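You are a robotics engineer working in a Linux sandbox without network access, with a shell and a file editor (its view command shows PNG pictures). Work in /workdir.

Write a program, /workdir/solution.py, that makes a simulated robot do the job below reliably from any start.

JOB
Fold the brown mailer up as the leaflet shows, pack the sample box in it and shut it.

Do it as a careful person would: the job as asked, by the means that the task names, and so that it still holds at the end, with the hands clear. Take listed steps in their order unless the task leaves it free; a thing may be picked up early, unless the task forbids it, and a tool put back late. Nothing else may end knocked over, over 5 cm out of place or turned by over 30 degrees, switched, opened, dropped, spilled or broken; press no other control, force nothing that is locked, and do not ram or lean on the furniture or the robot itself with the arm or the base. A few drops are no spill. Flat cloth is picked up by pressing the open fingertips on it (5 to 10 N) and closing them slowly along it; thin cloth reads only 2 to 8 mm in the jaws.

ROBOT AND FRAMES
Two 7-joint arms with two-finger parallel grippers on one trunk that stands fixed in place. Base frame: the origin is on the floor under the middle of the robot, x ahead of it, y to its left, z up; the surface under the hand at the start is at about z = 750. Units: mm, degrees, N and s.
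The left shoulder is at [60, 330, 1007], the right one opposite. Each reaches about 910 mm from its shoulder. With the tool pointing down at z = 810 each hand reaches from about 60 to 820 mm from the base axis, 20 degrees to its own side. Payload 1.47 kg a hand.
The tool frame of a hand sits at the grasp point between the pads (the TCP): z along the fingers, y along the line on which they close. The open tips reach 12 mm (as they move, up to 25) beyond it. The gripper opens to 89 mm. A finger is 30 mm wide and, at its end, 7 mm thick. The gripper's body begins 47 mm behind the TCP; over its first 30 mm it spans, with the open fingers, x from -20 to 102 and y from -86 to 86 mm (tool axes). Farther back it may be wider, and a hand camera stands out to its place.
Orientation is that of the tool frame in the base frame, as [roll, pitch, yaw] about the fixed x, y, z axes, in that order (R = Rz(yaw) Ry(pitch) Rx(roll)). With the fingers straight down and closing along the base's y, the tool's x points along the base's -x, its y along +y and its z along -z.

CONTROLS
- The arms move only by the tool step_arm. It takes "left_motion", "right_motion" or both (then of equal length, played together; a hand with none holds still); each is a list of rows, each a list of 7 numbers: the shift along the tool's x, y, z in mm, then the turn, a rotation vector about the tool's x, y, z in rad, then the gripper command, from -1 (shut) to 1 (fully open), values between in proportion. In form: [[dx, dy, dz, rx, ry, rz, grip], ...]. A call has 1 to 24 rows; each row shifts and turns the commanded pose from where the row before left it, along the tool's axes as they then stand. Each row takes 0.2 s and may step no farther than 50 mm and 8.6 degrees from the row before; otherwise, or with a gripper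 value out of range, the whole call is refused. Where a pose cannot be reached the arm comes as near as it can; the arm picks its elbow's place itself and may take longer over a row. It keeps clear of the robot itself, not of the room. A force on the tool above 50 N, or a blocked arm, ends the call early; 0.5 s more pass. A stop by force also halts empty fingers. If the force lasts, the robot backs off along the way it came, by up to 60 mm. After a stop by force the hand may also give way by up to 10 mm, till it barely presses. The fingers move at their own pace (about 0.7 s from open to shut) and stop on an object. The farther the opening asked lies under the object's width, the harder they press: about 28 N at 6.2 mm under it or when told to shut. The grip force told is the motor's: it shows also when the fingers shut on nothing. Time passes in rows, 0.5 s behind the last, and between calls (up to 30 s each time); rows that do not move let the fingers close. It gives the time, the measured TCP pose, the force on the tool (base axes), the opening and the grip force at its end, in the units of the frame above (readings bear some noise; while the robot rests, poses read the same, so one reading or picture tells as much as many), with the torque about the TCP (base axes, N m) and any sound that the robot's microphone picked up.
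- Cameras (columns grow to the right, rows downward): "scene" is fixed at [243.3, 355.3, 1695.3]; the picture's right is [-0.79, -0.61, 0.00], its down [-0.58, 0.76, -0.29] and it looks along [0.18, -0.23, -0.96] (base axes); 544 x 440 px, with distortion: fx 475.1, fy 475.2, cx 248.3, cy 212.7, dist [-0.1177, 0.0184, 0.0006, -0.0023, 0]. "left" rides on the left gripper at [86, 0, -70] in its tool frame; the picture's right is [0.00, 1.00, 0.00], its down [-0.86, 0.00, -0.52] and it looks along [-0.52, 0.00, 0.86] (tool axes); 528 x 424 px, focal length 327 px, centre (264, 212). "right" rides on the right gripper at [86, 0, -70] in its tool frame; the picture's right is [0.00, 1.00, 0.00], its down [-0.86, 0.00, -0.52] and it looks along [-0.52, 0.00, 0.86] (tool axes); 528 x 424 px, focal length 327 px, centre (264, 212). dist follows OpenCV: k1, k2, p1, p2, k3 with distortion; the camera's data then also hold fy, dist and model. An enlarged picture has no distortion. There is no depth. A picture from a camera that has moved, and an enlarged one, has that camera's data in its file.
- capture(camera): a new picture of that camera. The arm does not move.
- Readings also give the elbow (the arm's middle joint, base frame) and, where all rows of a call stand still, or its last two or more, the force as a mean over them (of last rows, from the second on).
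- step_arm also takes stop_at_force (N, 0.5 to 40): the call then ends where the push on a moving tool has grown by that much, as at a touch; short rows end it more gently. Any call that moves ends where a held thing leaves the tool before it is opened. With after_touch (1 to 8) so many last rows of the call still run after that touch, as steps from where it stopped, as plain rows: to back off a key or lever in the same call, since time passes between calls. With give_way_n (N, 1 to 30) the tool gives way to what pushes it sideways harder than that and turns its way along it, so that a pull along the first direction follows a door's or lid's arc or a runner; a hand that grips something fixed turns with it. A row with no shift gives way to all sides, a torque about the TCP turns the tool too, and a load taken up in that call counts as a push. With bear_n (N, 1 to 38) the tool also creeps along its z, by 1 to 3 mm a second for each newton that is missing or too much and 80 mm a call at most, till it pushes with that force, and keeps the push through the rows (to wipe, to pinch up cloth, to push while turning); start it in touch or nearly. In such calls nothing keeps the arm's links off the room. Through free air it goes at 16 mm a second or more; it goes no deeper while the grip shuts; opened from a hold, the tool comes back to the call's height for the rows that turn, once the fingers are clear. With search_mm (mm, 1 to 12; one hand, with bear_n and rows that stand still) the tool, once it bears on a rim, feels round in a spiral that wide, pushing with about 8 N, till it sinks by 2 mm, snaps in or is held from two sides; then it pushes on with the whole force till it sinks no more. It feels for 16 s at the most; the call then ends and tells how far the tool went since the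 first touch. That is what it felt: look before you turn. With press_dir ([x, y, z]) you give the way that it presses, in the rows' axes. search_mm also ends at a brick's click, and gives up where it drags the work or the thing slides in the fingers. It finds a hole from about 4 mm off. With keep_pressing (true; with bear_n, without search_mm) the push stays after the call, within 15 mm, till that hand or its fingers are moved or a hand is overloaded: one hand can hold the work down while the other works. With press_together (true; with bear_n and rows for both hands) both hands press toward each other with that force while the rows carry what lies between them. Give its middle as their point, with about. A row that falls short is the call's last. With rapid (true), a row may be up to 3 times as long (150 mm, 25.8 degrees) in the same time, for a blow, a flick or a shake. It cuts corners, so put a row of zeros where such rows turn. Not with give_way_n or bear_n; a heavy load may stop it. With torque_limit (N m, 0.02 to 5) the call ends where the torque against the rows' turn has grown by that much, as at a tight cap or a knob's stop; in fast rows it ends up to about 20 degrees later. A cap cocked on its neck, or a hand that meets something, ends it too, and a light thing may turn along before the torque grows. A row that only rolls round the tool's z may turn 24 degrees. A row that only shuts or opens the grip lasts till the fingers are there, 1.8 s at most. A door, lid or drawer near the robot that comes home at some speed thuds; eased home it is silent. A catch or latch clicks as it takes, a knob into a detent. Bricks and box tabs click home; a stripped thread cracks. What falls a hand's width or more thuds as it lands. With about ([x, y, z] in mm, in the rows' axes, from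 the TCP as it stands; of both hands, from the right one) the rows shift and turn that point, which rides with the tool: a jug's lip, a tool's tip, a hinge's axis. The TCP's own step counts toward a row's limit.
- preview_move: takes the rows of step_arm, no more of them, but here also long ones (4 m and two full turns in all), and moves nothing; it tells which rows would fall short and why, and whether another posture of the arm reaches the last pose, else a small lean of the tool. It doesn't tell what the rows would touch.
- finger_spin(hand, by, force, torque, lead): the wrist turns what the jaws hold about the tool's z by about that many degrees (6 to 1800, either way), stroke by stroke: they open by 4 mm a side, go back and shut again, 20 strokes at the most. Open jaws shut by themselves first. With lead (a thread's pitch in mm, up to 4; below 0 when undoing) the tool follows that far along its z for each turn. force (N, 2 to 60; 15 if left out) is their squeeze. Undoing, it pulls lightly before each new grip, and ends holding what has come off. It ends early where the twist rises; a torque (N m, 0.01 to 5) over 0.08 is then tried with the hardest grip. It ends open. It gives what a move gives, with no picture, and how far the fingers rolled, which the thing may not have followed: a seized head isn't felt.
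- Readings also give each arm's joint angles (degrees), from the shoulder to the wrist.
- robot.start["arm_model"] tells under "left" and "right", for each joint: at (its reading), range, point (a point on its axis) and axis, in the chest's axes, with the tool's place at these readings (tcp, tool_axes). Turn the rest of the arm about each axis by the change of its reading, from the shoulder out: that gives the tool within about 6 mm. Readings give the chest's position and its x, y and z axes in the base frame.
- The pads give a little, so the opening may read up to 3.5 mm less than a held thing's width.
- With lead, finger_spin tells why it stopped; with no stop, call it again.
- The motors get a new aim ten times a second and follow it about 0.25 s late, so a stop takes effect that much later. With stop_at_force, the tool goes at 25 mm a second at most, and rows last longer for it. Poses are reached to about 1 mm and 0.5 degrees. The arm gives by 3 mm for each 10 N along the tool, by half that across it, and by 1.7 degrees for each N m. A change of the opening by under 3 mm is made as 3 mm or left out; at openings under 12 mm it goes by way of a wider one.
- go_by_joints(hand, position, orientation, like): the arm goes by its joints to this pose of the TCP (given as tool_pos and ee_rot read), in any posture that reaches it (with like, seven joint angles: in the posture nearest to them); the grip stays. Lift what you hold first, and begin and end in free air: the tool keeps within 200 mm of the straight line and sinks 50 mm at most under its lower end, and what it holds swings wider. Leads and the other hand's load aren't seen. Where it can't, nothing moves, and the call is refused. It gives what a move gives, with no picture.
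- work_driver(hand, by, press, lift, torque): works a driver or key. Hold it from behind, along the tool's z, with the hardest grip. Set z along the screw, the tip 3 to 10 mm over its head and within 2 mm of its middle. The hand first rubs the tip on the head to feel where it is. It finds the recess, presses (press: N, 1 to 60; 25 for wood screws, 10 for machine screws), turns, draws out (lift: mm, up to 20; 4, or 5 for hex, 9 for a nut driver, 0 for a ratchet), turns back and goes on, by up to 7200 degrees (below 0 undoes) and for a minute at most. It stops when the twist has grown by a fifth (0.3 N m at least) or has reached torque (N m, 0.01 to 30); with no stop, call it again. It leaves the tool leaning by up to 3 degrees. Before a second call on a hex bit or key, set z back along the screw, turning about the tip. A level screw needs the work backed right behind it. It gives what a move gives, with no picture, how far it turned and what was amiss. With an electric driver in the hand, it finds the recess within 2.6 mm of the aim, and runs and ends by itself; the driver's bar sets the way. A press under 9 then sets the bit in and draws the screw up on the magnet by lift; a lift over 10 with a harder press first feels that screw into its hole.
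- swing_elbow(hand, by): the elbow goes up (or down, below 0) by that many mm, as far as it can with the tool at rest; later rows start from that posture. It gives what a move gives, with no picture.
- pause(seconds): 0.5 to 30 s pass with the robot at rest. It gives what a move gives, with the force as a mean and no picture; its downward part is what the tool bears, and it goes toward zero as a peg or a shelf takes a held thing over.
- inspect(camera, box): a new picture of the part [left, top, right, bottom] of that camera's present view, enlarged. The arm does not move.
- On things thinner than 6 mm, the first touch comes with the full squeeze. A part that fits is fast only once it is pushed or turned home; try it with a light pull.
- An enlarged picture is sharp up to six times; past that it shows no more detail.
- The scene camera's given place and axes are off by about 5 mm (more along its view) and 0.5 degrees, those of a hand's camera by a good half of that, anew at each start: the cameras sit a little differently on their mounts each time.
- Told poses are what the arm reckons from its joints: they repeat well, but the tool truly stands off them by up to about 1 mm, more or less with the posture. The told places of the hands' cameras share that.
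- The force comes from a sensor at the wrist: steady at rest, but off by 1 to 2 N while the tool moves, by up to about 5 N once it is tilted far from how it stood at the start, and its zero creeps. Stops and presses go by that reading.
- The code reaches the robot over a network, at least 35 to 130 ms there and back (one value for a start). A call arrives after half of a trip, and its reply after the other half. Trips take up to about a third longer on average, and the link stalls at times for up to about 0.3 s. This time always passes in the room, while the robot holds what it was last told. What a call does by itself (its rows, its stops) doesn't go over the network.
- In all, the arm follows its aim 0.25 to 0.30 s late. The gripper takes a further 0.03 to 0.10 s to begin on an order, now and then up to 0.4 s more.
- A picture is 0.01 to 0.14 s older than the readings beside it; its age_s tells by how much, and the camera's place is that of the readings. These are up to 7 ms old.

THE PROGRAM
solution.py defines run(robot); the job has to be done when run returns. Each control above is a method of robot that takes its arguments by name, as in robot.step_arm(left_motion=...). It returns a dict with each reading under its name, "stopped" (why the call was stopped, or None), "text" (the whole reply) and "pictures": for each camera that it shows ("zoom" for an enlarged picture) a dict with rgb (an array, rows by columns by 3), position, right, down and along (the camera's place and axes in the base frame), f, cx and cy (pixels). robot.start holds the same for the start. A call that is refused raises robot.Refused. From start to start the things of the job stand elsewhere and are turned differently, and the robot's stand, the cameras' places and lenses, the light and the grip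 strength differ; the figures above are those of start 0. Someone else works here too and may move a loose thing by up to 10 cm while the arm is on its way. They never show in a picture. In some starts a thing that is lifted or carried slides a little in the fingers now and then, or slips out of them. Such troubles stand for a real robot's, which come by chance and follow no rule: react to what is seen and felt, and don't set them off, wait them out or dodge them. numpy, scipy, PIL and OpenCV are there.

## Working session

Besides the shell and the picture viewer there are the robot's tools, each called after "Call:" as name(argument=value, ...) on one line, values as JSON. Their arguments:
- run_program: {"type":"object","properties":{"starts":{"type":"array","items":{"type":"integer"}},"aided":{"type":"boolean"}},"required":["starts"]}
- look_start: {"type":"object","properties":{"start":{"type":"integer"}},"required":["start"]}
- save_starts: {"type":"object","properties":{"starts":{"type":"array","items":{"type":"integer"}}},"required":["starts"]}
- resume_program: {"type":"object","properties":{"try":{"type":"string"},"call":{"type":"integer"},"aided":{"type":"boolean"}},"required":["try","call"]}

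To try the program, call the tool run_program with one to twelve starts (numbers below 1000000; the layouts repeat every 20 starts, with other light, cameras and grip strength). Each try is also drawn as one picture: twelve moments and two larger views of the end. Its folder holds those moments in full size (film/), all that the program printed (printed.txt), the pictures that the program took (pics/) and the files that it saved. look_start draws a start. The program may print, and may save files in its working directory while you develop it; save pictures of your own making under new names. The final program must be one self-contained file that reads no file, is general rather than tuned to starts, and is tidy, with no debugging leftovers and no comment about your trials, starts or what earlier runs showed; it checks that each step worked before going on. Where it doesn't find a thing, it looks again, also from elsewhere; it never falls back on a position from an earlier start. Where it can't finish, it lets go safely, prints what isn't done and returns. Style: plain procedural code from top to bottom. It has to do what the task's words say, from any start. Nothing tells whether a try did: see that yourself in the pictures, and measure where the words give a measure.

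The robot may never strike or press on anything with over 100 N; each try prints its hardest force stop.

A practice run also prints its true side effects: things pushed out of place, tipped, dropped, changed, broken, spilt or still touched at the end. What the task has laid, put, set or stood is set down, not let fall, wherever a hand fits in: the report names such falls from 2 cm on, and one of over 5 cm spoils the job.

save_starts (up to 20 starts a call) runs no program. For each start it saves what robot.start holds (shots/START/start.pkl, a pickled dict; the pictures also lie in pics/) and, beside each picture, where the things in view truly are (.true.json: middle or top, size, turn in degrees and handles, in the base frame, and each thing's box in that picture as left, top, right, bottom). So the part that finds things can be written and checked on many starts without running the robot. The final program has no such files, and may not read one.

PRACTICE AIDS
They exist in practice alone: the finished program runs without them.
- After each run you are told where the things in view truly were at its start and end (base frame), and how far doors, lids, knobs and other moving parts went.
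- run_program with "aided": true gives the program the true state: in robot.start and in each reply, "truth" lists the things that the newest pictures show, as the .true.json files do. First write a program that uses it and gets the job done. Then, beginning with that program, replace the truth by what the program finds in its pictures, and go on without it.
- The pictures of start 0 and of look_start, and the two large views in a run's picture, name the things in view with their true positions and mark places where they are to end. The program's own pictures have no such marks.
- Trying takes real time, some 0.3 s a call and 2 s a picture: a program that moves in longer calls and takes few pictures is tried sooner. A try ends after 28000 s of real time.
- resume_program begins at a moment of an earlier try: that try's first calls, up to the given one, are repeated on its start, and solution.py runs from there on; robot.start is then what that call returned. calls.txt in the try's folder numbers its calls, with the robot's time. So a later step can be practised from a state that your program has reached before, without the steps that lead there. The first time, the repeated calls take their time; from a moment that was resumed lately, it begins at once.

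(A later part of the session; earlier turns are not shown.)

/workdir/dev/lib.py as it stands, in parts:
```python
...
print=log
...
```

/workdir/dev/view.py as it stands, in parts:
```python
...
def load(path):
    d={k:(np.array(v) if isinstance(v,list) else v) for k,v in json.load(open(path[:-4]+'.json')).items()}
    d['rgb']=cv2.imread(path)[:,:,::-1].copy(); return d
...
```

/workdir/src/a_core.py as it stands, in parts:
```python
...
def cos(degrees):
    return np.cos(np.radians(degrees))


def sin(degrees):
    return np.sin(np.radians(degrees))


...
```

```bash
cd /workdir; cat src/b_tplace.py src/d_lid.py src/e_main.py dev/aid.py; cat dev/mk dev/sum dev/l dev/at
```

```text
# ---------------------------------------------------------------- the sample box

def locate_sample():
    for attempt in range(3):
        views = survey(attempt)
        sample = find_sample(views)
        if sample:
            return sample, views
    raise Trouble("the sample box is not to be found")


def carry_sample(sample, way):
    """Take the sample box up and set it down at the end of a way, given as spots for its underside and bearings."""
    held = lambda point, bearing, opening=44: placed(point + vec(0, 0, 10), leaning(0, 0, bearing), opening)
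    at = lambda height, opening: held(vec(*sample[0], mailer["z"] + height), (sample[1] + 20) % 180 - 20, opening)
    path = [held(*station) for station in way]
    travel(-1, at(150, 85), at(0, 85), *path)
    go(-1, at(130, 85), rest=3)
    sample = find_sample([picture(-1)], sample[0])
    if not sample:
        raise Trouble("the sample box has gone")
    go(-1, at(130, 85), at(30, 85))
    if go(-1, at(0, 85), mm=5, rest=1, stop_at_force=6):
        raise Trouble("a finger came down on the sample box")
    go(-1, at(0, 44), mm=2, rest=5)
    for waypoint in [at(15, 44), *path]:
        if not 47 < width(-1) < 55:
            break
        go(-1, waypoint, mm=15, degrees=5, rest=1)
    trace("carried", width(-1))
    if not 47 < width(-1) < 55:
        raise Trouble("the sample box is not in the fingers")
    touch_down(-1, 30)
    trace("set down", fingertip(-1))
    set_opening(-1, 62)
    go(-1, shifted(-1, (0, 0, 70)), mm=10)


def park_sample():
    """Set the sample box aside, out of the way of the blank and the hands."""
    for _ in range(5):
        sample, views = locate_sample()
        if sample[0][1] < -385:
            return
        free = mapped(views + survey(1), "table") | (np.linalg.norm(MAP - sample[0], axis=-1) < 85)
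        free = cv2.erode(cv2.medianBlur(free.astype(np.uint8), 5), np.ones((39, 33))) > 0
        spots = MAP[free & (MAP[..., 1] < -405)]
        if not len(spots):
            raise Trouble("there is no room to set the sample box aside")
        spot = spots[np.argmin(np.linalg.norm(spots - vec(400, -410), axis=1))]
        try:
            carry_sample(sample, [(vec(*spot, mailer["z"] + 12), 90)])
        except Trouble as trouble:
            recover(trouble)
    raise Trouble("the sample box could not be set aside")


# ---------------------------------------------------------------- bringing the blank in front of the robot

TURNING_POINT = 45                                      # how far behind the base's middle the blank balances
ENDS = {0: 221.7, 90: 212.7, 180: 154.7, 270: 212.7}    # the bearing of each of its four ends -> its distance


def at_end(end, camera, place, gap=0.0, height=0.0):
    """Both fingers' narrow sides at an end of the blank, when its turning point is at place (x, y, yaw)."""
    outward = vec(cos(place[2] + end), sin(place[2] + end), 0)
    point = vec(*place[:2], mailer["z"] + height) + (ENDS[end] + gap) * outward
    if end % 180:
        point -= TURNING_POINT * vec(cos(place[2]), sin(place[2]), 0)
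    return placed(point, leaning(*-2 * outward[:2], place[2] + end + camera), 53, -15 * cos(camera))


def room_ahead(views, right, left):
    """How far ahead the table is clear between these two values of y."""
    white = mapped(views, "white") & ~mapped(views, "table") & ~mapped(views, "card")
    white = cv2.morphologyEx(white.astype(np.uint8), cv2.MORPH_OPEN, np.ones((4, 4))) > 0
    return MAP[white & (MAP[..., 1] > right) & (MAP[..., 1] < left) & (MAP[..., 0] > mailer["x"] + 100), 0].min(initial=1000)


def list_strokes(start, turning_x, goal_x):
    """Ways to slide the blank toward its place, best first: the end for each hand, and the stations."""
    options = []
    for end in ENDS:
        bearing = wrap(start[2] + end)
        for part in (1, 0.6, 0.3) if 25 < bearing < 155 else ():
            yaw = start[2] + part * np.clip(-start[2], 35 - bearing, 145 - bearing)
            stations = [start, vec(min(start[0], turning_x), *start[1:]), vec(turning_x, 0, yaw), vec(goal_x if abs(yaw) < 5 else turning_x, 0, yaw)]
            options.append((abs(yaw), {1: end, -1: (end + 180) % 360}, stations))
        push = -vec(cos(bearing), sin(bearing), 0)
        gain = push[:2] @ (vec(turning_x, 0) - start[:2])
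        if gain > 30:
            options += [(1000 - gain, {side: end}, [start, start + min(gain, 140) * push]) for side in HAND]
    return [option[1:] for option in sorted(options, key=lambda option: option[0])]


def plan_stroke(strokes, table_edge):
    """The first stroke that is within reach: each hand's end and camera bearing, and the blank's places."""
    for ends, stations in strokes:
        places = [first + part * (second - first) for first, second in zip(stations, stations[1:])
                  for part in np.linspace(0, 1, 2 + int(np.linalg.norm((second - first) * (1, 1, 4)) / 5))]
        grips = {}
        for side, end in ends.items():
            costs = {camera: posture_for(side, [overhead(side, path[0]), *path])[0] for camera in (0, 180)
                     for path in [[at_end(end, camera, place, 12) for place in places[::8] + places[-1:]]]}
            if min(costs.values()) < np.inf and at_end(end, 0, places[0], 12)[0][0] > table_edge - 10:
                grips[side] = end, min(costs, key=costs.get)
        if len(grips) == len(ends):
            return grips, places
    raise Trouble("the hands cannot reach round the blank")


def slide_blank(grips, places):
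    """Take the blank lightly between the fingers of both hands, end to end, and slide it along."""
    height = lambda side: fingertip(side, -15 * cos(grips[side][1]))[2] - mailer["z"]
    for side in sorted(grips, key=lambda side: side * (aim[side][0][1] - at_end(*grips[side], places[0])[0][1])):
        travel(side, *[at_end(*grips[side], place, 12) for place in places[::8] + places[-1:]])
    for side, grip in grips.items():
        go(side, at_end(*grip, places[0], 15, 40))
        go(side, at_end(*grip, places[0], 15, 7), mm=10, rest=1)
        touch_down(side, 16)
    table = {side: height(side) for side in grips}
    trace("landed", vec(*table.values()))
    if np.ptp(list(table.values())) > 2:
        raise Trouble("a finger came down on the blank")
    level = {side: table[side] + 1 for side in grips}

    def move(steps, lift=0, **options):
        go_together({side: [at_end(*grip, place, gap, level[side] + lift) for place, gap in steps + steps[-1:] * 2]
                     for side, grip in grips.items()}, **options)

    def squeeze(place):
        return np.mean([(force(side) - at_rest[side]) @ vec(cos(place[2] + end), sin(place[2] + end), 0) for side, (end, _) in grips.items()])

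    move([(places[0], 15)])
    at_rest = {side: force(side) for side in grips}
    move([(places[0], gap) for gap in np.linspace(12, 0, 6)])
    gap = 0
    while len(grips) == 2 and squeeze(places[0]) < 1.5 and gap > -3.5:
        gap -= 0.7
        move([(places[0], gap)])
    for first in range(0, len(places), 6):
        stretch = places[first:first + 6]
        move([(place, gap) for place in stretch], stop_at_force=12)
        for side in grips:
            table[side] += 0.5 * (force(side)[2] - at_rest[side][2] > 2)
            level[side] += 0.7 * (table[side] + 1.4 - height(side))
        if len(grips) == 2:
            gap += np.clip(0.25 * (squeeze(stretch[-1]) - 3), -0.6, 0.6)
            if gap < -4.5:
                raise Trouble("the blank is not between the fingers")
    trace("slid", gap)
    for lift in (0, 15, 55, 100):
        move([(places[-1], 6)], lift)
    mailer["z"] += np.mean(list(table.values()))


def place_blank():
    """Bring the blank squarely in front of the robot, its lid pointing away."""
    misses = 0
    for _ in range(12):
        views = survey(misses)
        keep(views)
        if not find_blank(views):
            misses += 1
            continue
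        compare(0)
        table_edge = MAP[mapped(views, "table").sum(axis=1) > 30, 0, 0].min()
        goal_x = max(min(420, room_ahead(views, -150, 150) - 285), table_edge + 135)
        turning_x = min(goal_x + TURNING_POINT, room_ahead(views, min(mailer["y"], 0) - 150, max(mailer["y"], 0) + 150) - 240)
        trace("plan", table_edge, goal_x, turning_x, vec(mailer["x"], mailer["y"], mailer["yaw"]))
        start = vec(mailer["x"] + TURNING_POINT * cos(mailer["yaw"]), mailer["y"] + TURNING_POINT * sin(mailer["yaw"]), wrap(mailer["yaw"]))
        try:
            if abs(mailer["x"] - goal_x) < 10 and abs(mailer["y"]) < 25 and abs(wrap(mailer["yaw"])) < 5:
                calibrate()
                return
            slide_blank(*plan_stroke(list_strokes(start, turning_x, goal_x + TURNING_POINT), table_edge))
        except Trouble as trouble:
            recover(trouble)
    raise Trouble("the blank could not be brought in front of the robot")


# ---------------------------------------------------------------- the lid

LID_HINGE = vec(57.5, 0, 54.9)
LID = 109.5


def fold_wing(side):
    hold(-side, -27, -18 * side, -7, 16)
    keys = ((-30, 36, 5, 42), (0, 34, 0, 42), (50, 36, -12, 35), (75, 38, -20, 30), (90, 38, -24, 28), (125, 38, -24, 25), (160, 39, -24, 22), (172, 39, -24, 22))
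    path = [behind_ear(side, 1, *key, hinge=(59, 87, 102 if key[0] > 80 else 92)) for key in keys]
    approach(side, path, back=90)
    go(side, *path[1:], mm=8, rest=2)
    trace("wing in")
    wait(25)
    go(side, *path[-2:2:-1], mm=4)
    go(side, drawn_back(path[3], 90), mm=20)
    let_go(-side)


def forward(angle):
    """The direction that leans from upright toward the mailer's front by this angle."""
    return vec(-sin(angle), 0, cos(angle))


def crosswise(lean):
    """A tool that leans toward the mailer's front and closes along its depth."""
    z, x = -forward(lean), vec(0, 1, 0)
    return np.column_stack([x, np.cross(z, x), z])


def on_tuck_flap(lid, flap, opening, radius=18):
    point = LID_HINGE + LID * forward(lid) + radius * forward(lid + flap)
    return on_mailer(point, crosswise(lid + flap), opening)


def fold_tuck_flap():
    """Fold the tuck flap over and bend the lid back, out of the sample box's way."""
    hold(1, -56.5, 45, 0, 45, 20, 54.6)
    arc = [on_tuck_flap(-2 - 68 * part, 110 * part, 0) for part in np.linspace(0, 1, 8)]
    approach(-1, [on_tuck_flap(-2, 0, 60), *arc], back=45)
    set_opening(-1, 0)
    trace("pinched", width(-1))
    go(-1, *arc, mm=6, rest=2)
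    wait(10)
    go(-1, on_tuck_flap(-55, 88, 0), on_tuck_flap(-40, 65, 0), mm=6)
    set_opening(-1, 40)
    go(-1, on_tuck_flap(-40, 65, 40, 90), mm=15)
    let_go(1)


def pack_sample():
    sample, _ = locate_sample()
    frame = turn("z", mailer["yaw"])
    way = [(origin() + frame @ vec(*spot), mailer["yaw"] + 90) for spot in ((-35, -190, 15), (-35, -190, 75), (-35, 0, 75), (-3, 0, 70), (-3, 0, CARD + 12))]
    carry_sample(sample, way)


def on_lid(lid, lean, opening, back=20):
    """The rear finger's tip on the lid, this far from the tuck flap."""
    point = LID_HINGE + (LID - back) * forward(lid) + CARD / 2 * forward(lid - 90)
    if lid < 0:
        point = LID_HINGE + LID * forward(lid) + vec(CARD / 2, 0, -back)
    return on_mailer(point, crosswise(lean), opening, 0, opening / 2)


def astride_lid(lid, flap, radius=30):
    """The rear finger on the lid, the front one on the tuck flap."""
    span = -20 * forward(lid) + CARD / 2 * forward(lid - 90) - radius * forward(lid + flap) - CARD / 2 * forward(lid + flap - 90)
    return on_lid(lid, np.degrees(np.arctan2(span[2], span[0])), np.linalg.norm(span))


def closing_path():
    return [on_lid(-52, 0, 80, -8), on_lid(-36, 0, 80, 13), on_lid(-18, 0, 80, 16), on_lid(0, 0, 80), on_lid(20, 0, 80), on_lid(38, -5, 80, 17),
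            on_lid(54, -10, 80, 16), on_lid(54, -10, 44, 16), astride_lid(54, 75), astride_lid(54, 95), astride_lid(55, 114), astride_lid(63, 114), astride_lid(71, 112),
            on_lid(73, 30, 46), on_lid(80, 20, 52)]


def shut_lid():
    hold(1, -10, 95, 0, 50, 16, 56.3, 24)
    trace("held")
    path = closing_path()
    approach(-1, path, up=70)
    for pose in path:
        go(-1, pose, mm=6, degrees=5, rest=2)
        if pose is path[10] or pose is path[12] or pose is path[14]: trace("close", width(-1))
    let_go(1)
    go(-1, on_lid(85, 10, 52), on_lid(94, 10, 52), mm=2, rest=2)
    trace("down")
    wait(20)
    go(-1, shifted(-1, (0, 0, 20)), mm=2)
    trace("off")
    go(-1, shifted(-1, (0, 0, 80)))


# ---------------------------------------------------------------- the job

def achieve(what, step, expected, done, stand=stand_back):
    """Do a step and look at the result, till it is done. The creases should then stand at the expected angles."""
    for _ in range(4):
        trace("STEP", what)
        try:
            step()
        except Trouble as trouble:
            recover(trouble)
        look(expected, stand)
        if done():
            return
    raise Trouble(f"could not {what}")


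def fold_walls():
    achieve("crease the back wall", crease_back_wall, {"base": 7, "back wall": 7}, lambda: mailer["base"] + mailer["back wall"] > 6)
    mailer["base"] = 0    # it may rest on its lid now, but the next hold tips it back
    achieve("raise the back wall", raise_back_wall, {"back wall": 38}, lambda: mailer["back wall"] > 24)
    achieve("fold the front wall up", fold_front_wall, {"back wall": 38, "front wall": 90, "left front ear": -26, "right front ear": -26},
            lambda: mailer["front wall"] > 75)
    achieve("fold the back wall up", fold_back_wall, {"back wall": 94, "left back ear": -36, "right back ear": -36, "front wall": 88},
            lambda: mailer["back wall"] > 86)


def fold_all_ears():
    for side, hand in HAND.items():
        ears = {hand + " back ear": 96, hand + " front ear": 96}
        achieve(f"fold the {hand} ears in", lambda: fold_ears(side), {"back wall": 88, **ears}, lambda: min(mailer[name] for name in ears) > 60)
    mailer["front wall"] = 82    # the ears have drawn it in; the pictures cannot tell how far
    achieve("set the walls upright", set_walls, {"back wall": 88}, lambda: mailer["front wall"] > 85 and 85.5 < mailer["back wall"] < 89.5)


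def lock_sides():
    for side, hand in HAND.items():
        sounds.clear()
        rolled = {hand + " outer wall": 90, hand + " wall top": 90, hand + " inner wall": 90}
        achieve(f"lock the {hand} side", lambda: close_side(side), {"back wall": 88, **rolled},
                lambda: mailer[hand + " outer wall"] > 80 and "click" in sounds)


def fold_lid():
    for side, hand in HAND.items():
        achieve(f"fold the {hand} wing in", lambda: fold_wing(side), {hand + " wing": 100, "lid": 0}, lambda: mailer[hand + " wing"] > 84)
    achieve("fold the tuck flap over", fold_tuck_flap, {"lid": -36, "tuck flap": 62}, lambda: mailer["tuck flap"] > 45 and mailer["lid"] < -20)


def sample_inside():
    sample = find_sample(seen, origin()[:2], CARD)
    return bool(sample) and np.all(np.abs(in_mailer(vec(*sample[0], 0))[:2]) < (15, 38))


def pack_and_shut():
    achieve("put the sample box in", pack_sample, {}, sample_inside)
    achieve("shut the lid", shut_lid, {"lid": 90, "tuck flap": 90}, lambda: min(mailer["lid"], mailer["tuck flap"]) > 80, stand_low)


def do_job():
    park_sample()
    place_blank()
    fold_walls()
    fold_all_ears()
    lock_sides()
    fold_lid()
    pack_and_shut()
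    for side in HAND:
        stand_back(side)
import builtins
np.set_printoptions(precision=1,suppress=True,linewidth=200)
TRUTH={}
SHORT={'front wall':'F','back wall':'B','lid':'Lid','tuck flap':'T'}
for s_,c_ in (('left','l'),('right','r')):
    for n_,k_ in (('outer wall','O'),('wall top','W'),('inner wall','I'),('front ear','FE'),('back ear','BE'),('wing','G')): SHORT[s_+' '+n_]=c_+k_
FRESH=[]
_noted=noted
def noted(reply):
    if reply.get('truth'):
        FRESH[:]=[t['name'].replace('brown mailer ','').replace('lid wing','wing') for t in reply['truth']]
        for t in reply['truth']: TRUTH[t['name'].replace('brown mailer ','').replace('lid wing','wing')]=t
    for l in reply.get('text','').split('\n'):
        if l and not l.startswith(('time_s','left_','right_','chest','left joints allow','right joints allow','stopped','stops so far','taken','picture','truth','scene','left','right','zoom')): log('   ~',l[:150])
    if 'left_joint angles' in reply:
        with open('joints.txt','a') as f: builtins.print(reply['time_s'],*[' '.join('%.0f'%x for x in reply[h+k])+' |' for h in ('left','right') for k in ('_tool_pos','_joint angles','_elbow')],file=f)
    return _noted(reply)
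def log(*a):
    with open('log.txt','a') as f: builtins.print(*[round(float(x),1) if isinstance(x,(float,np.floating)) else x for x in a],file=f)
SHOW=set()
def trace(*a):
    if a[0]=='stop':
        if 'as much as was asked' not in str(a[1]): log('  !',str(a[1])[:170])
        return
    t=TRUTH.get('brown mailer'); s=''
    if t:
        d=in_mailer(vec(*t['centre']))
        s=f"d{d[0]:.0f},{d[1]:.0f},{d[2]-1:.0f},{wrap(t['yaw']+90-mailer['yaw']):.0f}{' tilt%d'%t['tilt'] if t['tilt'] else ''}|"+' '.join(f"{v}={TRUTH[k]['now']:.0f}" for k,v in SHORT.items() if k in FRESH and abs(TRUTH[k]['now'])>=1 and (not SHOW or v in SHOW))
    f=' '.join(HAND[h][0].upper()+','.join('%.1f'%x for x in force(h)) for h in (1,-1) if np.linalg.norm(force(h))>.8)
    log('%.0fs'%last['time_s'],*a,s+'|'+f)
def true_pose():
    t=TRUTH['brown mailer']; mailer.update(x=t['centre'][0],y=t['centre'][1],z=750,yaw=wrap(t['yaw']+90)); mailer.update({k:TRUTH[k]['now'] for k in PANELS if k in TRUTH})
def snap(cam): return noted(robot.capture(camera=cam))['pictures'][cam]
def begin(r):
    global robot
    robot=r; noted(r.start); mailer.update(dict.fromkeys(PANELS,0.0),x=420,y=0,z=750,yaw=0)
    import pickle; arm_model.update(r.start.get('arm_model') or pickle.load(open('/workdir/shots/10/start.pkl','rb'))['arm_model'])
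    if 'left_tool_pos' not in r.start: wait(.5)
    for s in (1,-1): aim[s]=(*measured(s), 0 if width(s)<2 else width(s))
KEPT=[0]
def keep(views,expected=None):
    import pickle
    KEPT[0]+=1
    with open('look%02d.pkl'%KEPT[0],'wb') as f: pickle.dump(dict(views=[{k:v for k,v in w.items() if k in('rgb','position','right','down','along','f','cx','cy','side')} for w in views],expected=expected,mailer=dict(mailer),truth=dict(TRUTH),fresh=list(FRESH),time=last['time_s']),f)
def restore(run):
    import pickle,glob
    S=[pickle.load(open(f,'rb')) for f in sorted(glob.glob(f'/workdir/runs/{run}/state*.pkl'))]
    S=[x for x in S if x[0]<=last['time_s']+1]; mailer.update(S[-1][1]); log('restored',S[-1][0],last['time_s'])
    for s in (1,-1): aim[s]=(*aim[s][:2],88)
    with open('state00.pkl','wb') as f: pickle.dump(S[-1],f)
def compare(count):
    import pickle
    with open('state%02d.pkl'%KEPT[0],'wb') as f: pickle.dump((last['time_s'],dict(mailer)),f)
    t=TRUTH.get('brown mailer'); s=''
    if t:
        d=in_mailer(vec(*t['centre'])); s=f"d{d[0]:.1f},{d[1]:.1f},{d[2]-1:.1f},{wrap(t['yaw']+90-mailer['yaw']):.1f} "
    log('%.0fs look%02d'%(last['time_s'],KEPT[0]),count,s+' '.join(f"{v}={mailer[k]:.0f}"+(f"/{TRUTH[k]['now']:.0f}" if k in FRESH else '') for k,v in SHORT.items() if abs(mailer[k])>2.5 or k in FRESH and abs(TRUTH[k]['now'])>2.5))
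#!/bin/bash
# usage: dev/mk < body-of-run   (builds a dev solution.py)
cd /workdir; { cat src/a_core.py src/b_*.py src/c_*.py src/d_*.py src/e_*.py 2>/dev/null; cat dev/aid.py; echo "def run(r):"; echo "    begin(r)"; echo "    try:"; sed 's/^/        /'; echo "    except Trouble as e: log('TROUBLE',e); trace('end')"; } > solution.py; python -m py_compile solution.py
#!/bin/bash
# short account of all starts of a run: repeated steps, troubles
cd /workdir; n=${1:-$(ls -d runs/* | tail -1 | sed 's/_start.*//;s/runs.//')}; for d in runs/${n}_start*; do echo "== $d strokes $(($(grep -c ' plan ' $d/log.txt)-1)); repeats: $(grep STEP $d/log.txt | sed 's/.*STEP //; s/ d-\?[0-9]*,.*//; s/ |.*//' | uniq -c | awk '$1>1' | tr -s ' ' | tr '\n' ';')"; grep "recover\|TROUBLE\|  ! " $d/log.txt | grep -v "held thing left" | sed 's/ d-\?[0-9]*,.*//; s/ (the readings.*//; s/; the commanded.*//' | cut -c1-130;  grep look $d/log.txt | tail -1 | grep -o "^[0-9]*s\|Lid=[^ ]* T=[^ ]*" | tr '\n' ' '; echo; done
#!/bin/bash
cd /workdir; d=$(ls -d runs/* | tail -1); echo $d; tail -5 $d/printed.txt | cut -c1-200; grep -v "stopped: stopped in row.*as much as was asked" $d/log.txt | cut -c1-${1:-200}
#!/usr/bin/env python
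# usage: dev/at RUN  -> call number of each look
import sys,glob,pickle
d=sorted(glob.glob('/workdir/runs/'+sys.argv[1]+'*'),key=len)[0]
C=[l.split() for l in open(d+'/calls.txt') if l[0].isdigit()]
print(d,*[f"{f[-6:-4]}:{max([0]+[int(c[0]) for c in C if float(c[1])<=pickle.load(open(f,'rb'))[0]+.05])}" for f in sorted(glob.glob(d+'/state*.pkl'))])
```

```bash
cd /workdir; dev/at 063_start55; cut -c1-220 runs/063_start55/log.txt | grep -v "as much as was asked" | tail -60
```

```text
/workdir/runs/063_start55 01:36 02:74 03:108 05:167 06:194 07:226 08:258 09:285 10:317
9s samples [(250.62560272216797, array([534.6, -88.7]), 130.23635482788086), (250.9843292236328, array([529.9, -88.1]), 131.18592834472656)] d128,136,0,55||
20s samples [(232.1156005859375, array([530.7, -91.1]), 130.60129928588867)] d128,136,0,55||
34s carried 51.1 d128,136,0,55||
41s set down [ 400.5 -412.   757.5] d128,136,0,55||
53s samples [(240.0, array([ 402., -408.]), 90.0)] d128,136,0,55||
55s blank 0.9 {'x': np.float64(552.0), 'y': np.float64(140.0), 'yaw': 56} d128,136,0,55||
55s look01 0 d-5.2,3.2,0.0,-0.5 
55s plan 300.0 435.0 480.0 [553.6 138.5  55.5] d-5,3,0,-0||
84s landed [0.4 0.5] d-5,3,0,-0||R-0.1,-0.4,0.7
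117s slid -1.4 d-198,-3,1,-20||L2.3,1.9,0.0 R-2.0,-1.6,0.0
139s blank 0.8 {'x': np.float64(448.0), 'y': np.float64(-24.0), 'yaw': 36} d-198,-3,1,-20||
139s look02 0 d-3.2,-0.5,0.5,-0.0 
139s plan 300.0 435.0 480.0 [446.3 -23.7  35. ] d-3,-1,1,-0||
168s landed [-0.1 -0. ] d-3,-1,1,-0||R-0.2,-0.5,1.4
189s slid -1.6 d1,27,1,-35||L0.1,3.3,0.3 R0.0,-3.7,0.3
209s blank 0.9 {'x': np.float64(436.0), 'y': np.float64(0.0), 'yaw': 0} d1,27,1,-35||
209s look03 0 d-3.1,-2.6,0.6,-0.0 
209s plan 300.0 435.0 480.0 [435.1   1.6   0. ] d-3,-3,1,-0||
249s calibrated [-3.3 -6.3  0.4 -0.2  0.3 -0.9 -3.4  6.2 -0.1  0.5 -0.  -0.7] d0,1,1,-1||L0.6,0.1,0.6
249s STEP crease the back wall d0,1,1,-1||L0.6,0.1,0.6
283s push -0.2 -0.1 [-10.5  -0.2   3.8] d0,-0,1,-1||L-0.1,0.8,22.3 R-10.5,-0.7,4.2
286s under [-7.4 -0.5  0.1] d1,-0,3,0 tilt2|B=2|L1.4,-0.6,21.5 R-7.4,-1.1,0.6
287s 4 d1,-0,5,0 tilt4|B=4|L1.4,-0.6,21.5 R-5.3,-1.2,0.1
289s 8 d2,-0,7,0 tilt7|F=1 B=6|L1.4,-0.6,21.5 R-4.7,-1.2,-0.0
290s 15 d3,-0,12,0 tilt12|F=3 B=12|L1.4,-0.5,21.6 R-3.3,-1.2,-0.3
292s 25 d5,-0,22,0 tilt21|F=5 B=20 Lid=1|L1.3,-0.4,22.0 R-3.4,-2.0,-0.2
294s 35 d10,-0,31,0 tilt32|F=5 B=31 Lid=1|L1.3,-0.5,21.8 R-3.0,-1.3,0.2
296s 45 d16,-1,39,0 tilt42|F=5 B=41 Lid=1|L1.5,-0.6,21.6 R-4.7,-1.9,2.1
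298s 35 d10,-0,31,0 tilt32|F=4 B=31 Lid=1|L1.4,-0.5,21.6 R-4.0,-1.0,2.2
300s 25 d6,-0,23,0 tilt23|F=2 B=22 Lid=1|L1.3,-0.5,21.7 R-1.2,0.0,0.6
302s 15 d3,-0,14,0 tilt13|B=13 Lid=1|L1.3,-0.5,21.7
306s creased d1,-0,1,0|B=13|
318s look05 376 d0.2,1.2,-0.4,-0.8 B=14
318s STEP raise the back wall d0,1,-0,-1||L0.7,0.0,0.6 R-0.5,-0.5,0.5
369s raised d0,1,-0,-1|B=43 T=2|L0.2,0.4,23.5 R-0.9,-0.5,0.8
388s look06 408 d0.3,1.1,-0.4,-0.8 B=44
388s STEP fold the front wall up d0,1,-0,-1||L0.6,0.3,0.5 R-0.4,-0.6,0.7
420s push -0.1 0.0 [-10.6   0.4   3.8] d1,0,-0,-1|B=43|L-1.2,0.4,23.4 R-10.5,0.1,4.6
423s under [-5.7 -0.5 -0.8] d2,0,-0,0|F=1 B=42|L-1.1,1.3,23.8 R-5.6,-0.7,0.0
426s 70 d3,-0,-0,0|B=42|L-0.7,0.8,23.6
456s over d3,-0,-0,0|B=42|L-0.4,0.7,23.5 R-0.1,-0.5,1.1
474s look07 401 d0.3,0.8,-0.4,-1.3 F=-3 B=42
474s STEP fold the front wall up d0,1,-0,-1||L0.7,-0.1,0.6 R-0.4,-0.5,1.0
506s push -0.3 0.1 [-11.9  -1.2   4.5] d0,1,-0,-0|B=42|L-1.2,1.0,23.5 R-12.0,-0.9,5.6
509s under [-6.7 -1.1  1.4] d2,1,-0,-0|B=42|L-0.5,0.8,23.3 R-6.8,-0.9,2.4
513s 70 d2,1,-0,1|B=42|L-0.3,0.7,23.3 R-0.1,-0.2,0.9
542s over d3,1,-0,1|B=42|L-0.1,0.6,23.2 R0.0,-0.3,0.9
560s look08 407 d-0.2,1.2,-0.4,-0.6 B=42
560s STEP fold the front wall up d-0,1,-0,-1||R-0.6,-0.4,0.6
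  ! stopped in row 9 (left hand): the force on the tool passed its limit at 50 N (the readings are from after the stop); the commanded pose is now the measured one
592s recover the right hand ran into something d3,1,-0,0|B=41|L-0.3,0.6,23.5 R-11.8,-2.1,5.5
610s look09 401 d0.6,0.9,-0.4,-0.7 B=41
610s STEP fold the front wall up d1,1,-0,-1||
642s push -0.2 -0.7 [-10.6  -1.8   3.7] d2,1,-0,-1|B=41|L-1.4,1.6,23.5 R-10.0,-2.0,4.4
645s under [-5.7 -0.9  0.6] d2,-0,-0,0|F=5 B=41|L-0.9,1.3,23.2 R-5.1,-1.2,1.3
648s 70 d2,-0,-0,0|B=41|L-0.5,1.3,23.2 R0.5,-0.4,0.8
678s over d2,-0,-0,0|B=40|L-0.3,1.1,23.1
696s look10 401 d-0.1,0.5,-0.4,-1.0 B=41
TROUBLE could not fold the front wall up
696s end d-0,0,-0,-1||R-0.2,-0.4,0.9
```

```bash
cd /workdir; dev/at 063_start52; cut -c1-220 runs/063_start52/log.txt | tail -40; ls runs/063_start52
```

```text
/workdir/runs/063_start52 01:35 02:71 04:130 05:160 06:191 07:221 08:252
31s carried 51.1 d9,166,0,-29||
39s set down [ 400.  -412.1  756.9] d9,166,0,-29||
51s samples [(232.0, array([ 400., -412.]), 90.0)] d9,166,0,-29||
53s blank 0.9 {'x': np.float64(428.0), 'y': np.float64(164.0), 'yaw': -28} d9,166,0,-29||
53s look01 0 d0.6,0.4,0.0,0.3 
53s plan 248.0 383.0 428.0 [428.3 165.9 -29.3] d1,0,0,0||
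81s landed [1.4 0.5] d1,0,0,0||
109s slid -1.1 d44,-166,1,29||L0.4,3.6,0.0 R-0.5,-2.6,0.1
129s blank 0.9 {'x': np.float64(384.0), 'y': np.float64(0.0), 'yaw': 0} d44,-166,0,29||
129s look02 0 d2.2,-0.4,0.0,0.1 
129s plan 248.0 383.0 416.0 [382.8   0.4  -0.1] d2,-0,0,0||
169s calibrated [-2.4  0.8 -1.5 -0.2  0.4 -0.8  0.7  1.6  1.1 -0.  -0.1 -0.4] d-0,-0,0,-1||L0.7,-0.8,-1.8
169s STEP crease the back wall d-0,-0,0,-1||L0.7,-0.8,-1.8
204s push -0.9 -0.7 [-11.2  -0.2   3.4] d-0,-0,0,-1||L-0.1,-0.5,20.8 R-11.2,0.4,3.8
207s under [-7.6 -1.1  0.6] d0,-1,2,0 tilt2|B=2|L1.0,-0.7,20.4 R-7.5,-0.5,0.9
208s 4 d0,-1,4,0 tilt4|B=4|L1.0,-0.8,20.4 R-4.9,-0.4,-0.4
209s 8 d1,-1,6,0 tilt7|F=1 B=6|L1.0,-0.7,20.4 R-3.8,-0.4,-0.6
211s 15 d2,-1,12,0 tilt12|F=3 B=12|L0.9,-0.7,20.5 R-3.1,-0.3,-1.0
213s 25 d4,-1,21,0 tilt21|F=5 B=20 Lid=2|L0.8,-0.4,21.1 R-2.3,-1.3,-1.0
215s 35 d8,-1,30,0 tilt31|F=5 B=30 Lid=2|L0.9,-0.6,20.8 R-2.8,-0.4,-0.3
217s 45 d15,-1,38,0 tilt42|F=5 B=41 Lid=2|L1.0,-0.7,20.5 R-3.9,-0.9,1.4
219s 35 d9,-1,29,0 tilt31|F=4 B=31 Lid=2|L1.0,-0.8,20.5 R-3.4,-0.4,1.2
220s 25 d4,-1,21,0 tilt22|F=2 B=22 Lid=1|L0.8,-0.7,20.6
222s 15 d2,-1,14,0 tilt14|F=1 B=14 Lid=1|L0.8,-0.7,20.5
227s creased d2,-1,14,0 tilt14|F=1 B=14|L0.3,-0.2,-1.2
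238s look04 300 d0.9,0.3,14.0,-0.3 B=0/14
238s STEP raise the back wall d1,0,14,-0 tilt14|F=1 B=14|L0.6,-0.5,-2.1
274s recover something is in the way of the right hand d-1,0,-1,-0|F=1 B=14|L0.1,2.1,21.2 R-0.5,-0.1,0.8
293s look05 335 d-0.5,0.0,-1.0,-0.3 B=14
293s STEP raise the back wall d-1,0,-1,-0|F=1|L-0.1,-0.7,-1.9
329s recover something is in the way of the right hand d-1,-1,-1,-0|F=1 B=14|L-1.0,2.4,23.7 R-0.3,-0.2,0.8
348s look06 329 d-0.5,-0.7,-1.0,-0.3 B=14
348s STEP raise the back wall d-0,-1,-1,-0|F=1|L0.3,-0.4,-1.6
383s recover something is in the way of the right hand d-0,-1,-1,-0|B=14|L0.8,0.2,22.9
402s look07 325 d-0.4,-0.5,-1.0,-0.4 B=14
402s STEP raise the back wall d-0,-0,-1,-0||L0.3,-0.4,-1.8
440s recover something is in the way of the right hand d-0,-0,-1,-0|B=14|L0.1,-0.1,22.7
459s look08 338 d-0.6,-0.2,-1.0,-0.4 B=14
TROUBLE could not raise the back wall
459s end d-1,-0,-1,-0||L0.2,-0.3,-1.6
calls.txt
film
film.png
joints.txt
log.txt
look01.pkl
look02.pkl
look03.pkl
look04.pkl
look05.pkl
look06.pkl
look07.pkl
look08.pkl
pics
printed.txt
solution.py
state01.pkl
state02.pkl
state04.pkl
state05.pkl
state06.pkl
state07.pkl
state08.pkl
```

```bash
cd /workdir; ls runs/063_start52/film; grep -n "" runs/063_start52/calls.txt | sed -n 172,186p | cut -c1-250; tail -12 runs/063_start52/printed.txt | cut -c1-400; python - <<'E'
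import pickle
d=pickle.load(open('/workdir/runs/063_start52/look04.pkl','rb'))
for k,v in d['truth'].items():
    if k not in ('front wall',) and 'wall' not in k and 'ear' not in k: print(k,{a:b for a,b in v.items() if a not in('box','name')})
E
grep "^27[0-9]\|^26[5-9]" runs/063_start52/joints.txt | cut -c1-200
```

```text
00_0s.png
01_24s.png
02_49s.png
03_76s.png
04_100s.png
05_128s.png
06_158s.png
07_200s.png
08_249s.png
09_307s.png
10_380s.png
11_460s.png
172:172 313.5 s go_by_joints
173:173 315.6 s step_arm
174:174 317.8 s step_arm
175:175 321.0 s step_arm
176:176 322.6 s pause
177:177 324.5 s step_arm
178:178 326.0 s step_arm
179:179 327.3 s step_arm
180:180 328.6 s step_arm
181:181 330.2 s step_arm
182:182 331.9 s step_arm
183:183 333.6 s step_arm
184:184 335.3 s step_arm
185:185 337.1 s step_arm
186:186 338.6 s go_by_joints
Trouble: something is in the way of the right hand
Trouble: something is in the way of the right hand
Trouble: something is in the way of the right hand
Trouble: something is in the way of the right hand
brown mailer {'centre': [388.0, -1.0, 766.0], 'size': [196.0, 113.0, 3.0], 'yaw': -89.0, 'tilt': 14, 'foot_top_z': [750.0, 781.0]}
sample box {'centre': [400.0, -409.0, 763.0], 'size': [110.0, 52.0, 26.0], 'yaw': 90.0, 'tilt': 0, 'foot_top_z': [750.0, 776.0]}
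inside {'top': [392.0, -1.0, 766.0], 'size': [152.0, 86.0], 'yaw': -89.0}
left wing {'centre': [550.0, 108.0, 752.0], 'handles': [[562.0, 125.0, 752.0]], 'moves': 'turns', 'axis': [1.0, 0.02, 0.01], 'pivot': [548.0, 88.0, 752.0], 'now': 0.6, 'shut_open': [90.0, 0.0]}
right wing {'centre': [554.0, -105.0, 752.0], 'handles': [[566.0, -121.0, 752.0]], 'moves': 'turns', 'axis': [-1.0, -0.02, -0.01], 'pivot': [551.0, -85.0, 752.0], 'now': 0.1, 'shut_open': [90.0, 0.0]}
lid {'centre': [551.0, 2.0, 752.0], 'moves': 'turns', 'axis': [0.02, -1.0, 0.0], 'pivot': [496.0, 1.0, 752.0], 'now': 0.7, 'shut_open': [90.0, 0.0]}
tuck flap {'centre': [628.0, 3.0, 753.0], 'handles': [[643.0, 3.0, 753.0]], 'moves': 'turns', 'axis': [0.02, -1.0, 0.0], 'pivot': [605.0, 2.0, 752.0], 'now': -0.0, 'shut_open': [90.0, 0.0]}
leaflet {'centre': [782.0, 47.0, 883.0], 'size': [420.0, 193.0, 265.0], 'yaw': -101.0, 'tilt': 0, 'foot_top_z': [750.0, 1015.0]}
retainer plate {'centre': [447.0, -814.0, 756.0], 'size': [160.0, 50.0, 12.0], 'yaw': -90.0, 'tilt': 0, 'foot_top_z': [750.0, 762.0]}
stock carton {'centre': [847.0, 612.0, 800.0], 'size': [170.0, 120.0, 100.0], 'yaw': -93.0, 'tilt': 0, 'foot_top_z': [750.0, 850.0]}
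267.3 380 51 778 | 125 -58 -108 147 -113 24 -67 | 248 511 1150 | 647 -143 790 | 128 -95 -97 94 -50 55 -157 | 281 -526 973 |
269.0 380 51 778 | 125 -58 -108 147 -113 24 -67 | 248 511 1151 | 647 -143 790 | 128 -95 -97 94 -51 54 -156 | 281 -527 975 |
270.9 380 52 777 | 125 -58 -109 147 -114 24 -67 | 248 512 1148 | 647 -143 790 | 128 -95 -97 94 -51 54 -156 | 281 -527 975 |
272.3 380 52 777 | 125 -58 -109 147 -115 24 -67 | 248 514 1146 | 647 -143 790 | 128 -95 -97 94 -51 54 -156 | 281 -527 975 |
273.6 380 52 777 | 125 -58 -109 147 -115 24 -67 | 248 514 1146 | 647 -143 790 | 128 -95 -97 94 -51 54 -156 | 281 -527 975 |
275.3 380 52 777 | 125 -58 -109 147 -115 24 -67 | 248 514 1146 | 648 -163 806 | 126 -94 -96 94 -50 57 -157 | 274 -536 981 |
276.9 380 52 777 | 125 -58 -109 147 -115 24 -67 | 248 514 1146 | 649 -217 851 | 121 -91 -92 93 -46 64 -159 | 256 -554 1000 |
278.6 374 66 787 | 120 -55 -106 150 -111 22 -69 | 229 518 1164 | 649 -217 851 | 121 -91 -92 93 -46 64 -159 | 256 -554 1000 |
```

View /workdir/runs/063_start52/film.png

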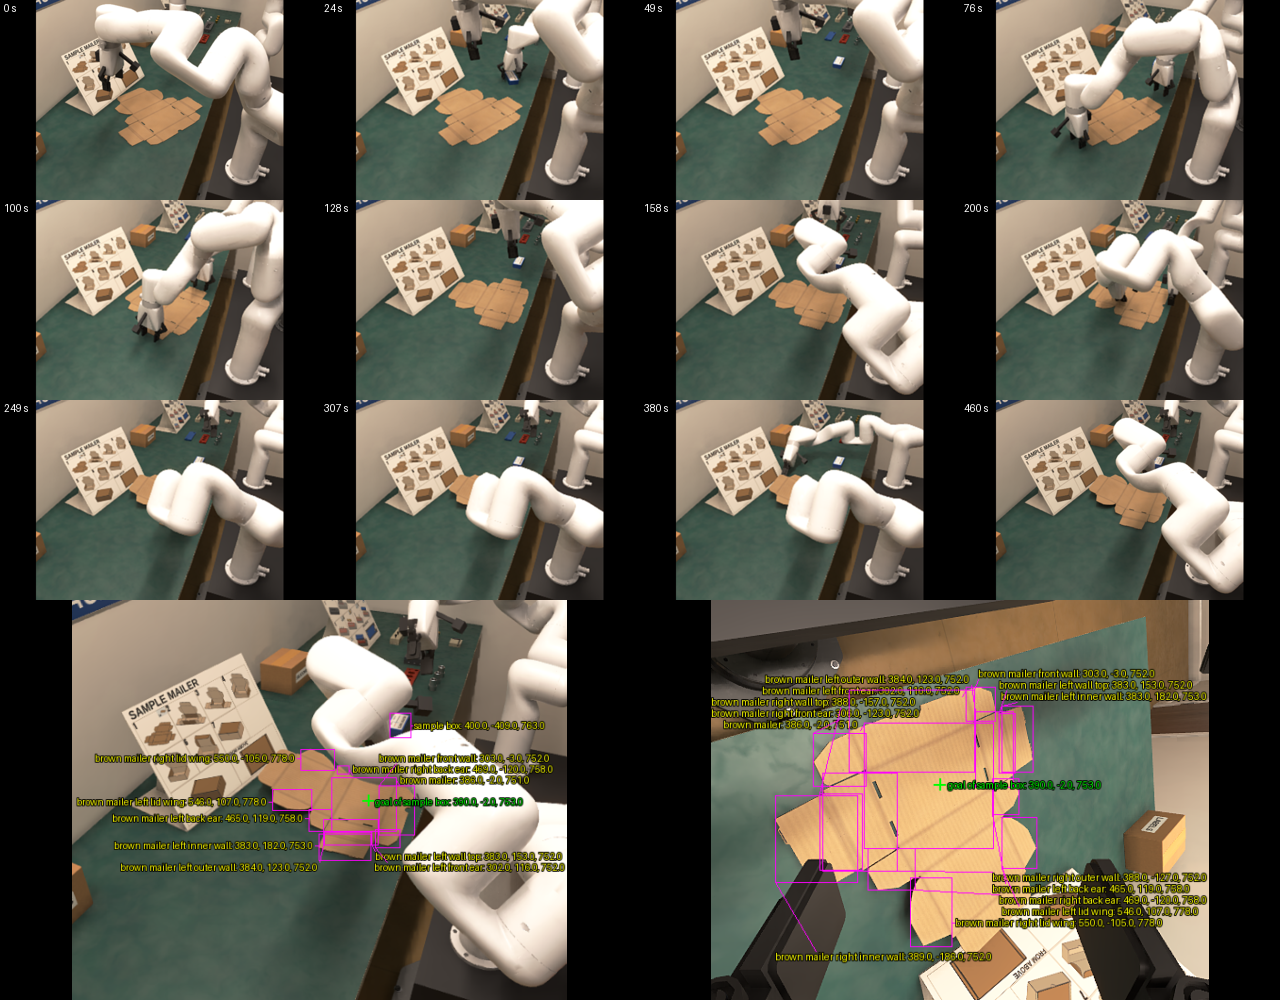

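```bash
cd /workdir; cat dev/off.py; cat dev/coll.py | head -80; python - <<'E'
import pickle,json,glob,numpy as np
E=pickle.load(open('dev/edges.pkl','rb'))
for s in range(20):
    T={}
    for f in glob.glob(f'shots/{s}/pics/*.true.json'):
        j=json.load(open(f)); j=j if isinstance(j,list) else j.get('things',j)
        for t in j: T[t['name']]=t
    L=T.get('leaflet')
    if not L: print(s,'none',E[s]); continue
    a=np.radians(L['yaw']); d=np.array([np.cos(a),np.sin(a)]); n=np.array([-d[1],d[0]]); n*=np.sign(n[0])
    c=np.array(L['centre'][:2])-n*L['size'][1]/2
    p,q=c+210*d,c-210*d
    e=E[s] if np.isscalar(E[s]) else E[s]
    print(s,'edge',np.round(e),'foot',p.round(),q.round(),'gap right end',round(min(p,q,key=lambda v:v[1])[0]-np.mean(e)))
E
```

```text
# offline access to the sources
import glob,pickle,time
for f in sorted(glob.glob('/workdir/src/*.py')): exec(open(f).read())
np.set_printoptions(precision=1,suppress=True,linewidth=200)
_d=pickle.load(open('/workdir/shots/10/start.pkl','rb')); last.update(_d); arm_model.update(_d['arm_model'])
def trace(*a): pass
def report(side,path,tag=''):
    t=time.time(); c,q=posture_for(side,[overhead(side, path[0]),*path])
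    if q is None: print(tag,'NONE'); return
    T=[q]
    for p in split(overhead(side, path[0]),path,40,10): T.append(solve(side,T[-1],p,8))
    T=np.array(T); print(tag,'cost %.0f'%c,'min',T.min(0).round().astype(int),'max',T.max(0).round().astype(int),'%.1fs'%(time.time()-t))
import sys; sys.path.insert(0,'/workdir/dev'); import coll
def local():
    mailer.update(x=0,y=0,z=0,yaw=0)
def chk(p,ang,lim=5,skip=()): return coll.check(p[:2],p[2],ang,lim=lim,skip=skip)
def gap(a,b): return round(coll.between(a[:2],a[2],b[:2],b[2]))
mailer.update(dict.fromkeys(PANELS,0.0),x=420,y=0,z=750,yaw=0)
def truth_of(i):
    import json
    T={}
    for c in ('scene','left','right'):
        t=json.load(open(f'/workdir/shots/{i}/pics/000_{c}.true.json')); t=t if isinstance(t,list) else t['things']
        T.update({x['name']:x for x in t})
    return T
def overlay(view,scale=1):
    im=cv2.resize(view['rgb'][:,:,::-1],None,fx=scale,fy=scale,interpolation=cv2.INTER_CUBIC); px=project(view,corners(mailer),mailer)
    for rim in silhouette(view,px)[1]: cv2.polylines(im,[np.round(((px[rim]+.5)*scale-.5)*16).astype(np.int32)],True,(255,0,255),1,cv2.LINE_AA,4)
    return im
def keep(*a): pass
def compare(*a): pass
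import sys; sys.path.insert(0,'/workdir/dev')
from lib import *
import builtins; print=builtins.print
def mir(p): return [(u,-v) for u,v in p][::-1]
def sym(p): return p+mir(p)
PAN={'base':(None,None,sym([(-56.5,98),(56.5,98)])),
 'F':('base',('u',-56.5,1),sym([(-109.7,95.5),(-56.5,95.5)])),
 'B':('base',('u',56.5,-1),sym([(56.5,95.5),(110,95.5)])),
 'Lid':('B',('u',110,-1),sym([(110,88),(219.5,88)])),
 'T':('Lid',('u',219.5,-1),sym([(219.5,82.8),(245,82.8),(260,76),(266.7,60)]))}
ear=[(3.3,94.5),(3.3,143.7),(7.3,147.7),(35.5,147.7),(49.5,123),(51,94.5)]
for s,c in ((1,'l'),(-1,'r')):
    f=(lambda p:p) if s>0 else mir
    PAN[c+'FE']=('F',('v',94.5*s,s),f([(-56.5-a,v) for a,v in ear]))
    PAN[c+'BE']=('B',('v',94.5*s,s),f([(56.5+a,v) for a,v in ear]))
    PAN[c+'O']=('base',('v',98*s,s),f([(-58.2,98),(-58.2,151.5),(58.2,151.5),(58.2,98)]))
    PAN[c+'W']=(c+'O',('v',151.5*s,s),f([(-54.2,151.5),(-54.2,158),(54.2,158),(54.2,151.5)]))
    PAN[c+'I']=(c+'W',('v',158*s,s),f([(-54,158),(-51,209.7),(-40,212.7),(40,212.7),(51,209.7),(54,158)]))
    PAN[c+'G']=('Lid',('v',87*s,s),f([(112.5,87),(114,93),(124,109),(137,120),(159,131.3),(198,131.3),(213,87)]))
def frames(ang):
    F={}
    for k,(par,h,poly) in PAN.items():
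        if par is None: F[k]=(A(0,0,0),np.eye(3)); continue
        t,R=F[par]; a=ang.get(k,0)*h[2]
        r=Ry(a) if h[0]=='u' else Rx(a); c=A(h[1],0,1.4) if h[0]=='u' else A(0,h[1],1.4)
        F[k]=(t+R@(c-r@c),R@r)
    return F
def boxpts(x,y,z,s=3):
    g=[np.linspace(a,b,max(2,int(abs(b-a)/s)+1)) for a,b in (x,y,z)]
    P=np.stack(np.meshgrid(*g,indexing='ij'),-1); m=np.ones(P.shape[:3],bool); m[1:-1,1:-1,1:-1]=False
    return P[m]
def bar(a,b,r,hx):
    out=[]
    for t in np.linspace(0,1,12):
        c=a+(b-a)*t
        for th in np.linspace(0,2*np.pi,12,endpoint=False):
            for x in np.linspace(-hx,hx,7): out.append((x,c[0]+r*np.cos(th),c[1]+r*np.sin(th)))
    return np.array(out)
import functools
@functools.lru_cache(None)
def grip(w):
    t=tip(w); h=w/2; G={}
    for s,n in ((1,'+'),(-1,'-')):
        m=A(1,s,1)
        G['pad'+n]=boxpts((-15,15),(h,h+7),(t-40,t),1.5)*m
        G['back'+n]=boxpts((-7.5,7.5),(h+7,h+13.5),(t-40,t-9))*m
        G['link'+n]=np.vstack([bar(A(h+11,t-46),A(h+26,t-61),7.5,8),bar(A(h+11,t-46),A(20,-76),5.5,15)])*m
        k=A(h+26,t-61); d=unit(k-A(35,-91)); e=k+A(d[1],-d[0])*18-d*10
        G['knuck'+n]=np.vstack([bar(k,e,7,7),bar(e,A(35,-91),6,7)])*m
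    b=boxpts((-1,1),(-52,52),(-155,-47),4); b=np.vstack([boxpts((-25,25),(-52,52),(-155,-47),4)])
    b[:,0]=b[:,0]/25*(24.5+(-47-b[:,2])/108*12.5)+2.5*(155+b[:,2])/108
    b[:,0]*=np.where(abs(b[:,1])>35,1-(abs(b[:,1])-35)/17*.35,1); G['body']=b
    G['bbox']=boxpts((-58,-30),(-22,22),(-120,-85),4)
    G['cam']=np.vstack([boxpts((-14,14),(-13,13),(-22,0))@Ry(-31).T+A(86,0,-73),np.linspace(A(36,0,-120),A(80,0,-90),20)])
    G['wrist']=np.array([(42*np.cos(a),42*np.sin(a),z) for a in np.linspace(0,6.28,40) for z in np.arange(-290,-155,5)])
    return G
def pdist(Q,poly):
    poly=np.array(poly,float); a=poly; b=np.roll(poly,-1,0); d=b-a
    q=Q[:,None,:2]-a; t=np.clip((q*d).sum(-1)/(d*d).sum(-1),0,1); e=np.linalg.norm(q-t[...,None]*d,axis=-1).min(1)
    cr=d[:,0]*q[...,1]-d[:,1]*q[...,0]; e[(cr>=0).all(1)|(cr<=0).all(1)]=0
    return np.where(e>0,np.hypot(e,np.maximum(abs(Q[:,2]-1.4)-1.4,0)),abs(Q[:,2]-1.4)-1.4)
def check(ps,w,ang,lim=6,skip=()):
    "ps=(p,R) in mailer frame"
    F=frames(ang); out=[]
    for g,P in grip(round(w)).items():
        X=ps[0]+P@ps[1].T
        if X[:,2].min()<lim and g[:3]not in('pad','bac'): out.append((X[:,2].min(),g,'table'))
        for k,(t,R) in F.items():
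            if k in skip: continue
            Q=(X-t)@R; Q=Q[abs(Q[:,2]-1.4)<lim+1.4]
            if len(Q):
                d=pdist(Q,PAN[k][2]).min()
                if d<lim: out.append((d,g,k))
    return ' '.join(f'{g}/{k}:{d:.0f}' for d,g,k in sorted(out))
def between(a,wa,b,wb):
    from scipy.spatial import cKDTree
    X=[np.vstack([p+P@R.T for P in grip(round(w)).values()]) for (p,R),w in ((a,wa),(b,wb))]
    return cKDTree(X[0]).query(X[1])[0].min()
def hand(lu,lv,cam):
    return axes(-A(np.tan(np.radians(lu)),np.tan(np.radians(lv)),1),A(np.cos(np.radians(cam)),np.sin(np.radians(cam)),0))
0 none 192.0
1 none 254.0
2 none 244.0
3 none 300.0
4 none 300.0
5 none 208.0
6 none 200.0
7 none 298.0
8 none 194.0
9 none 304.0
10 none 242.0
11 none 234.0
12 none 244.0
13 none 212.0
14 none 204.0
15 none 286.0
16 none 308.0
17 none 348.0
18 none 348.0
19 none 234.0
```

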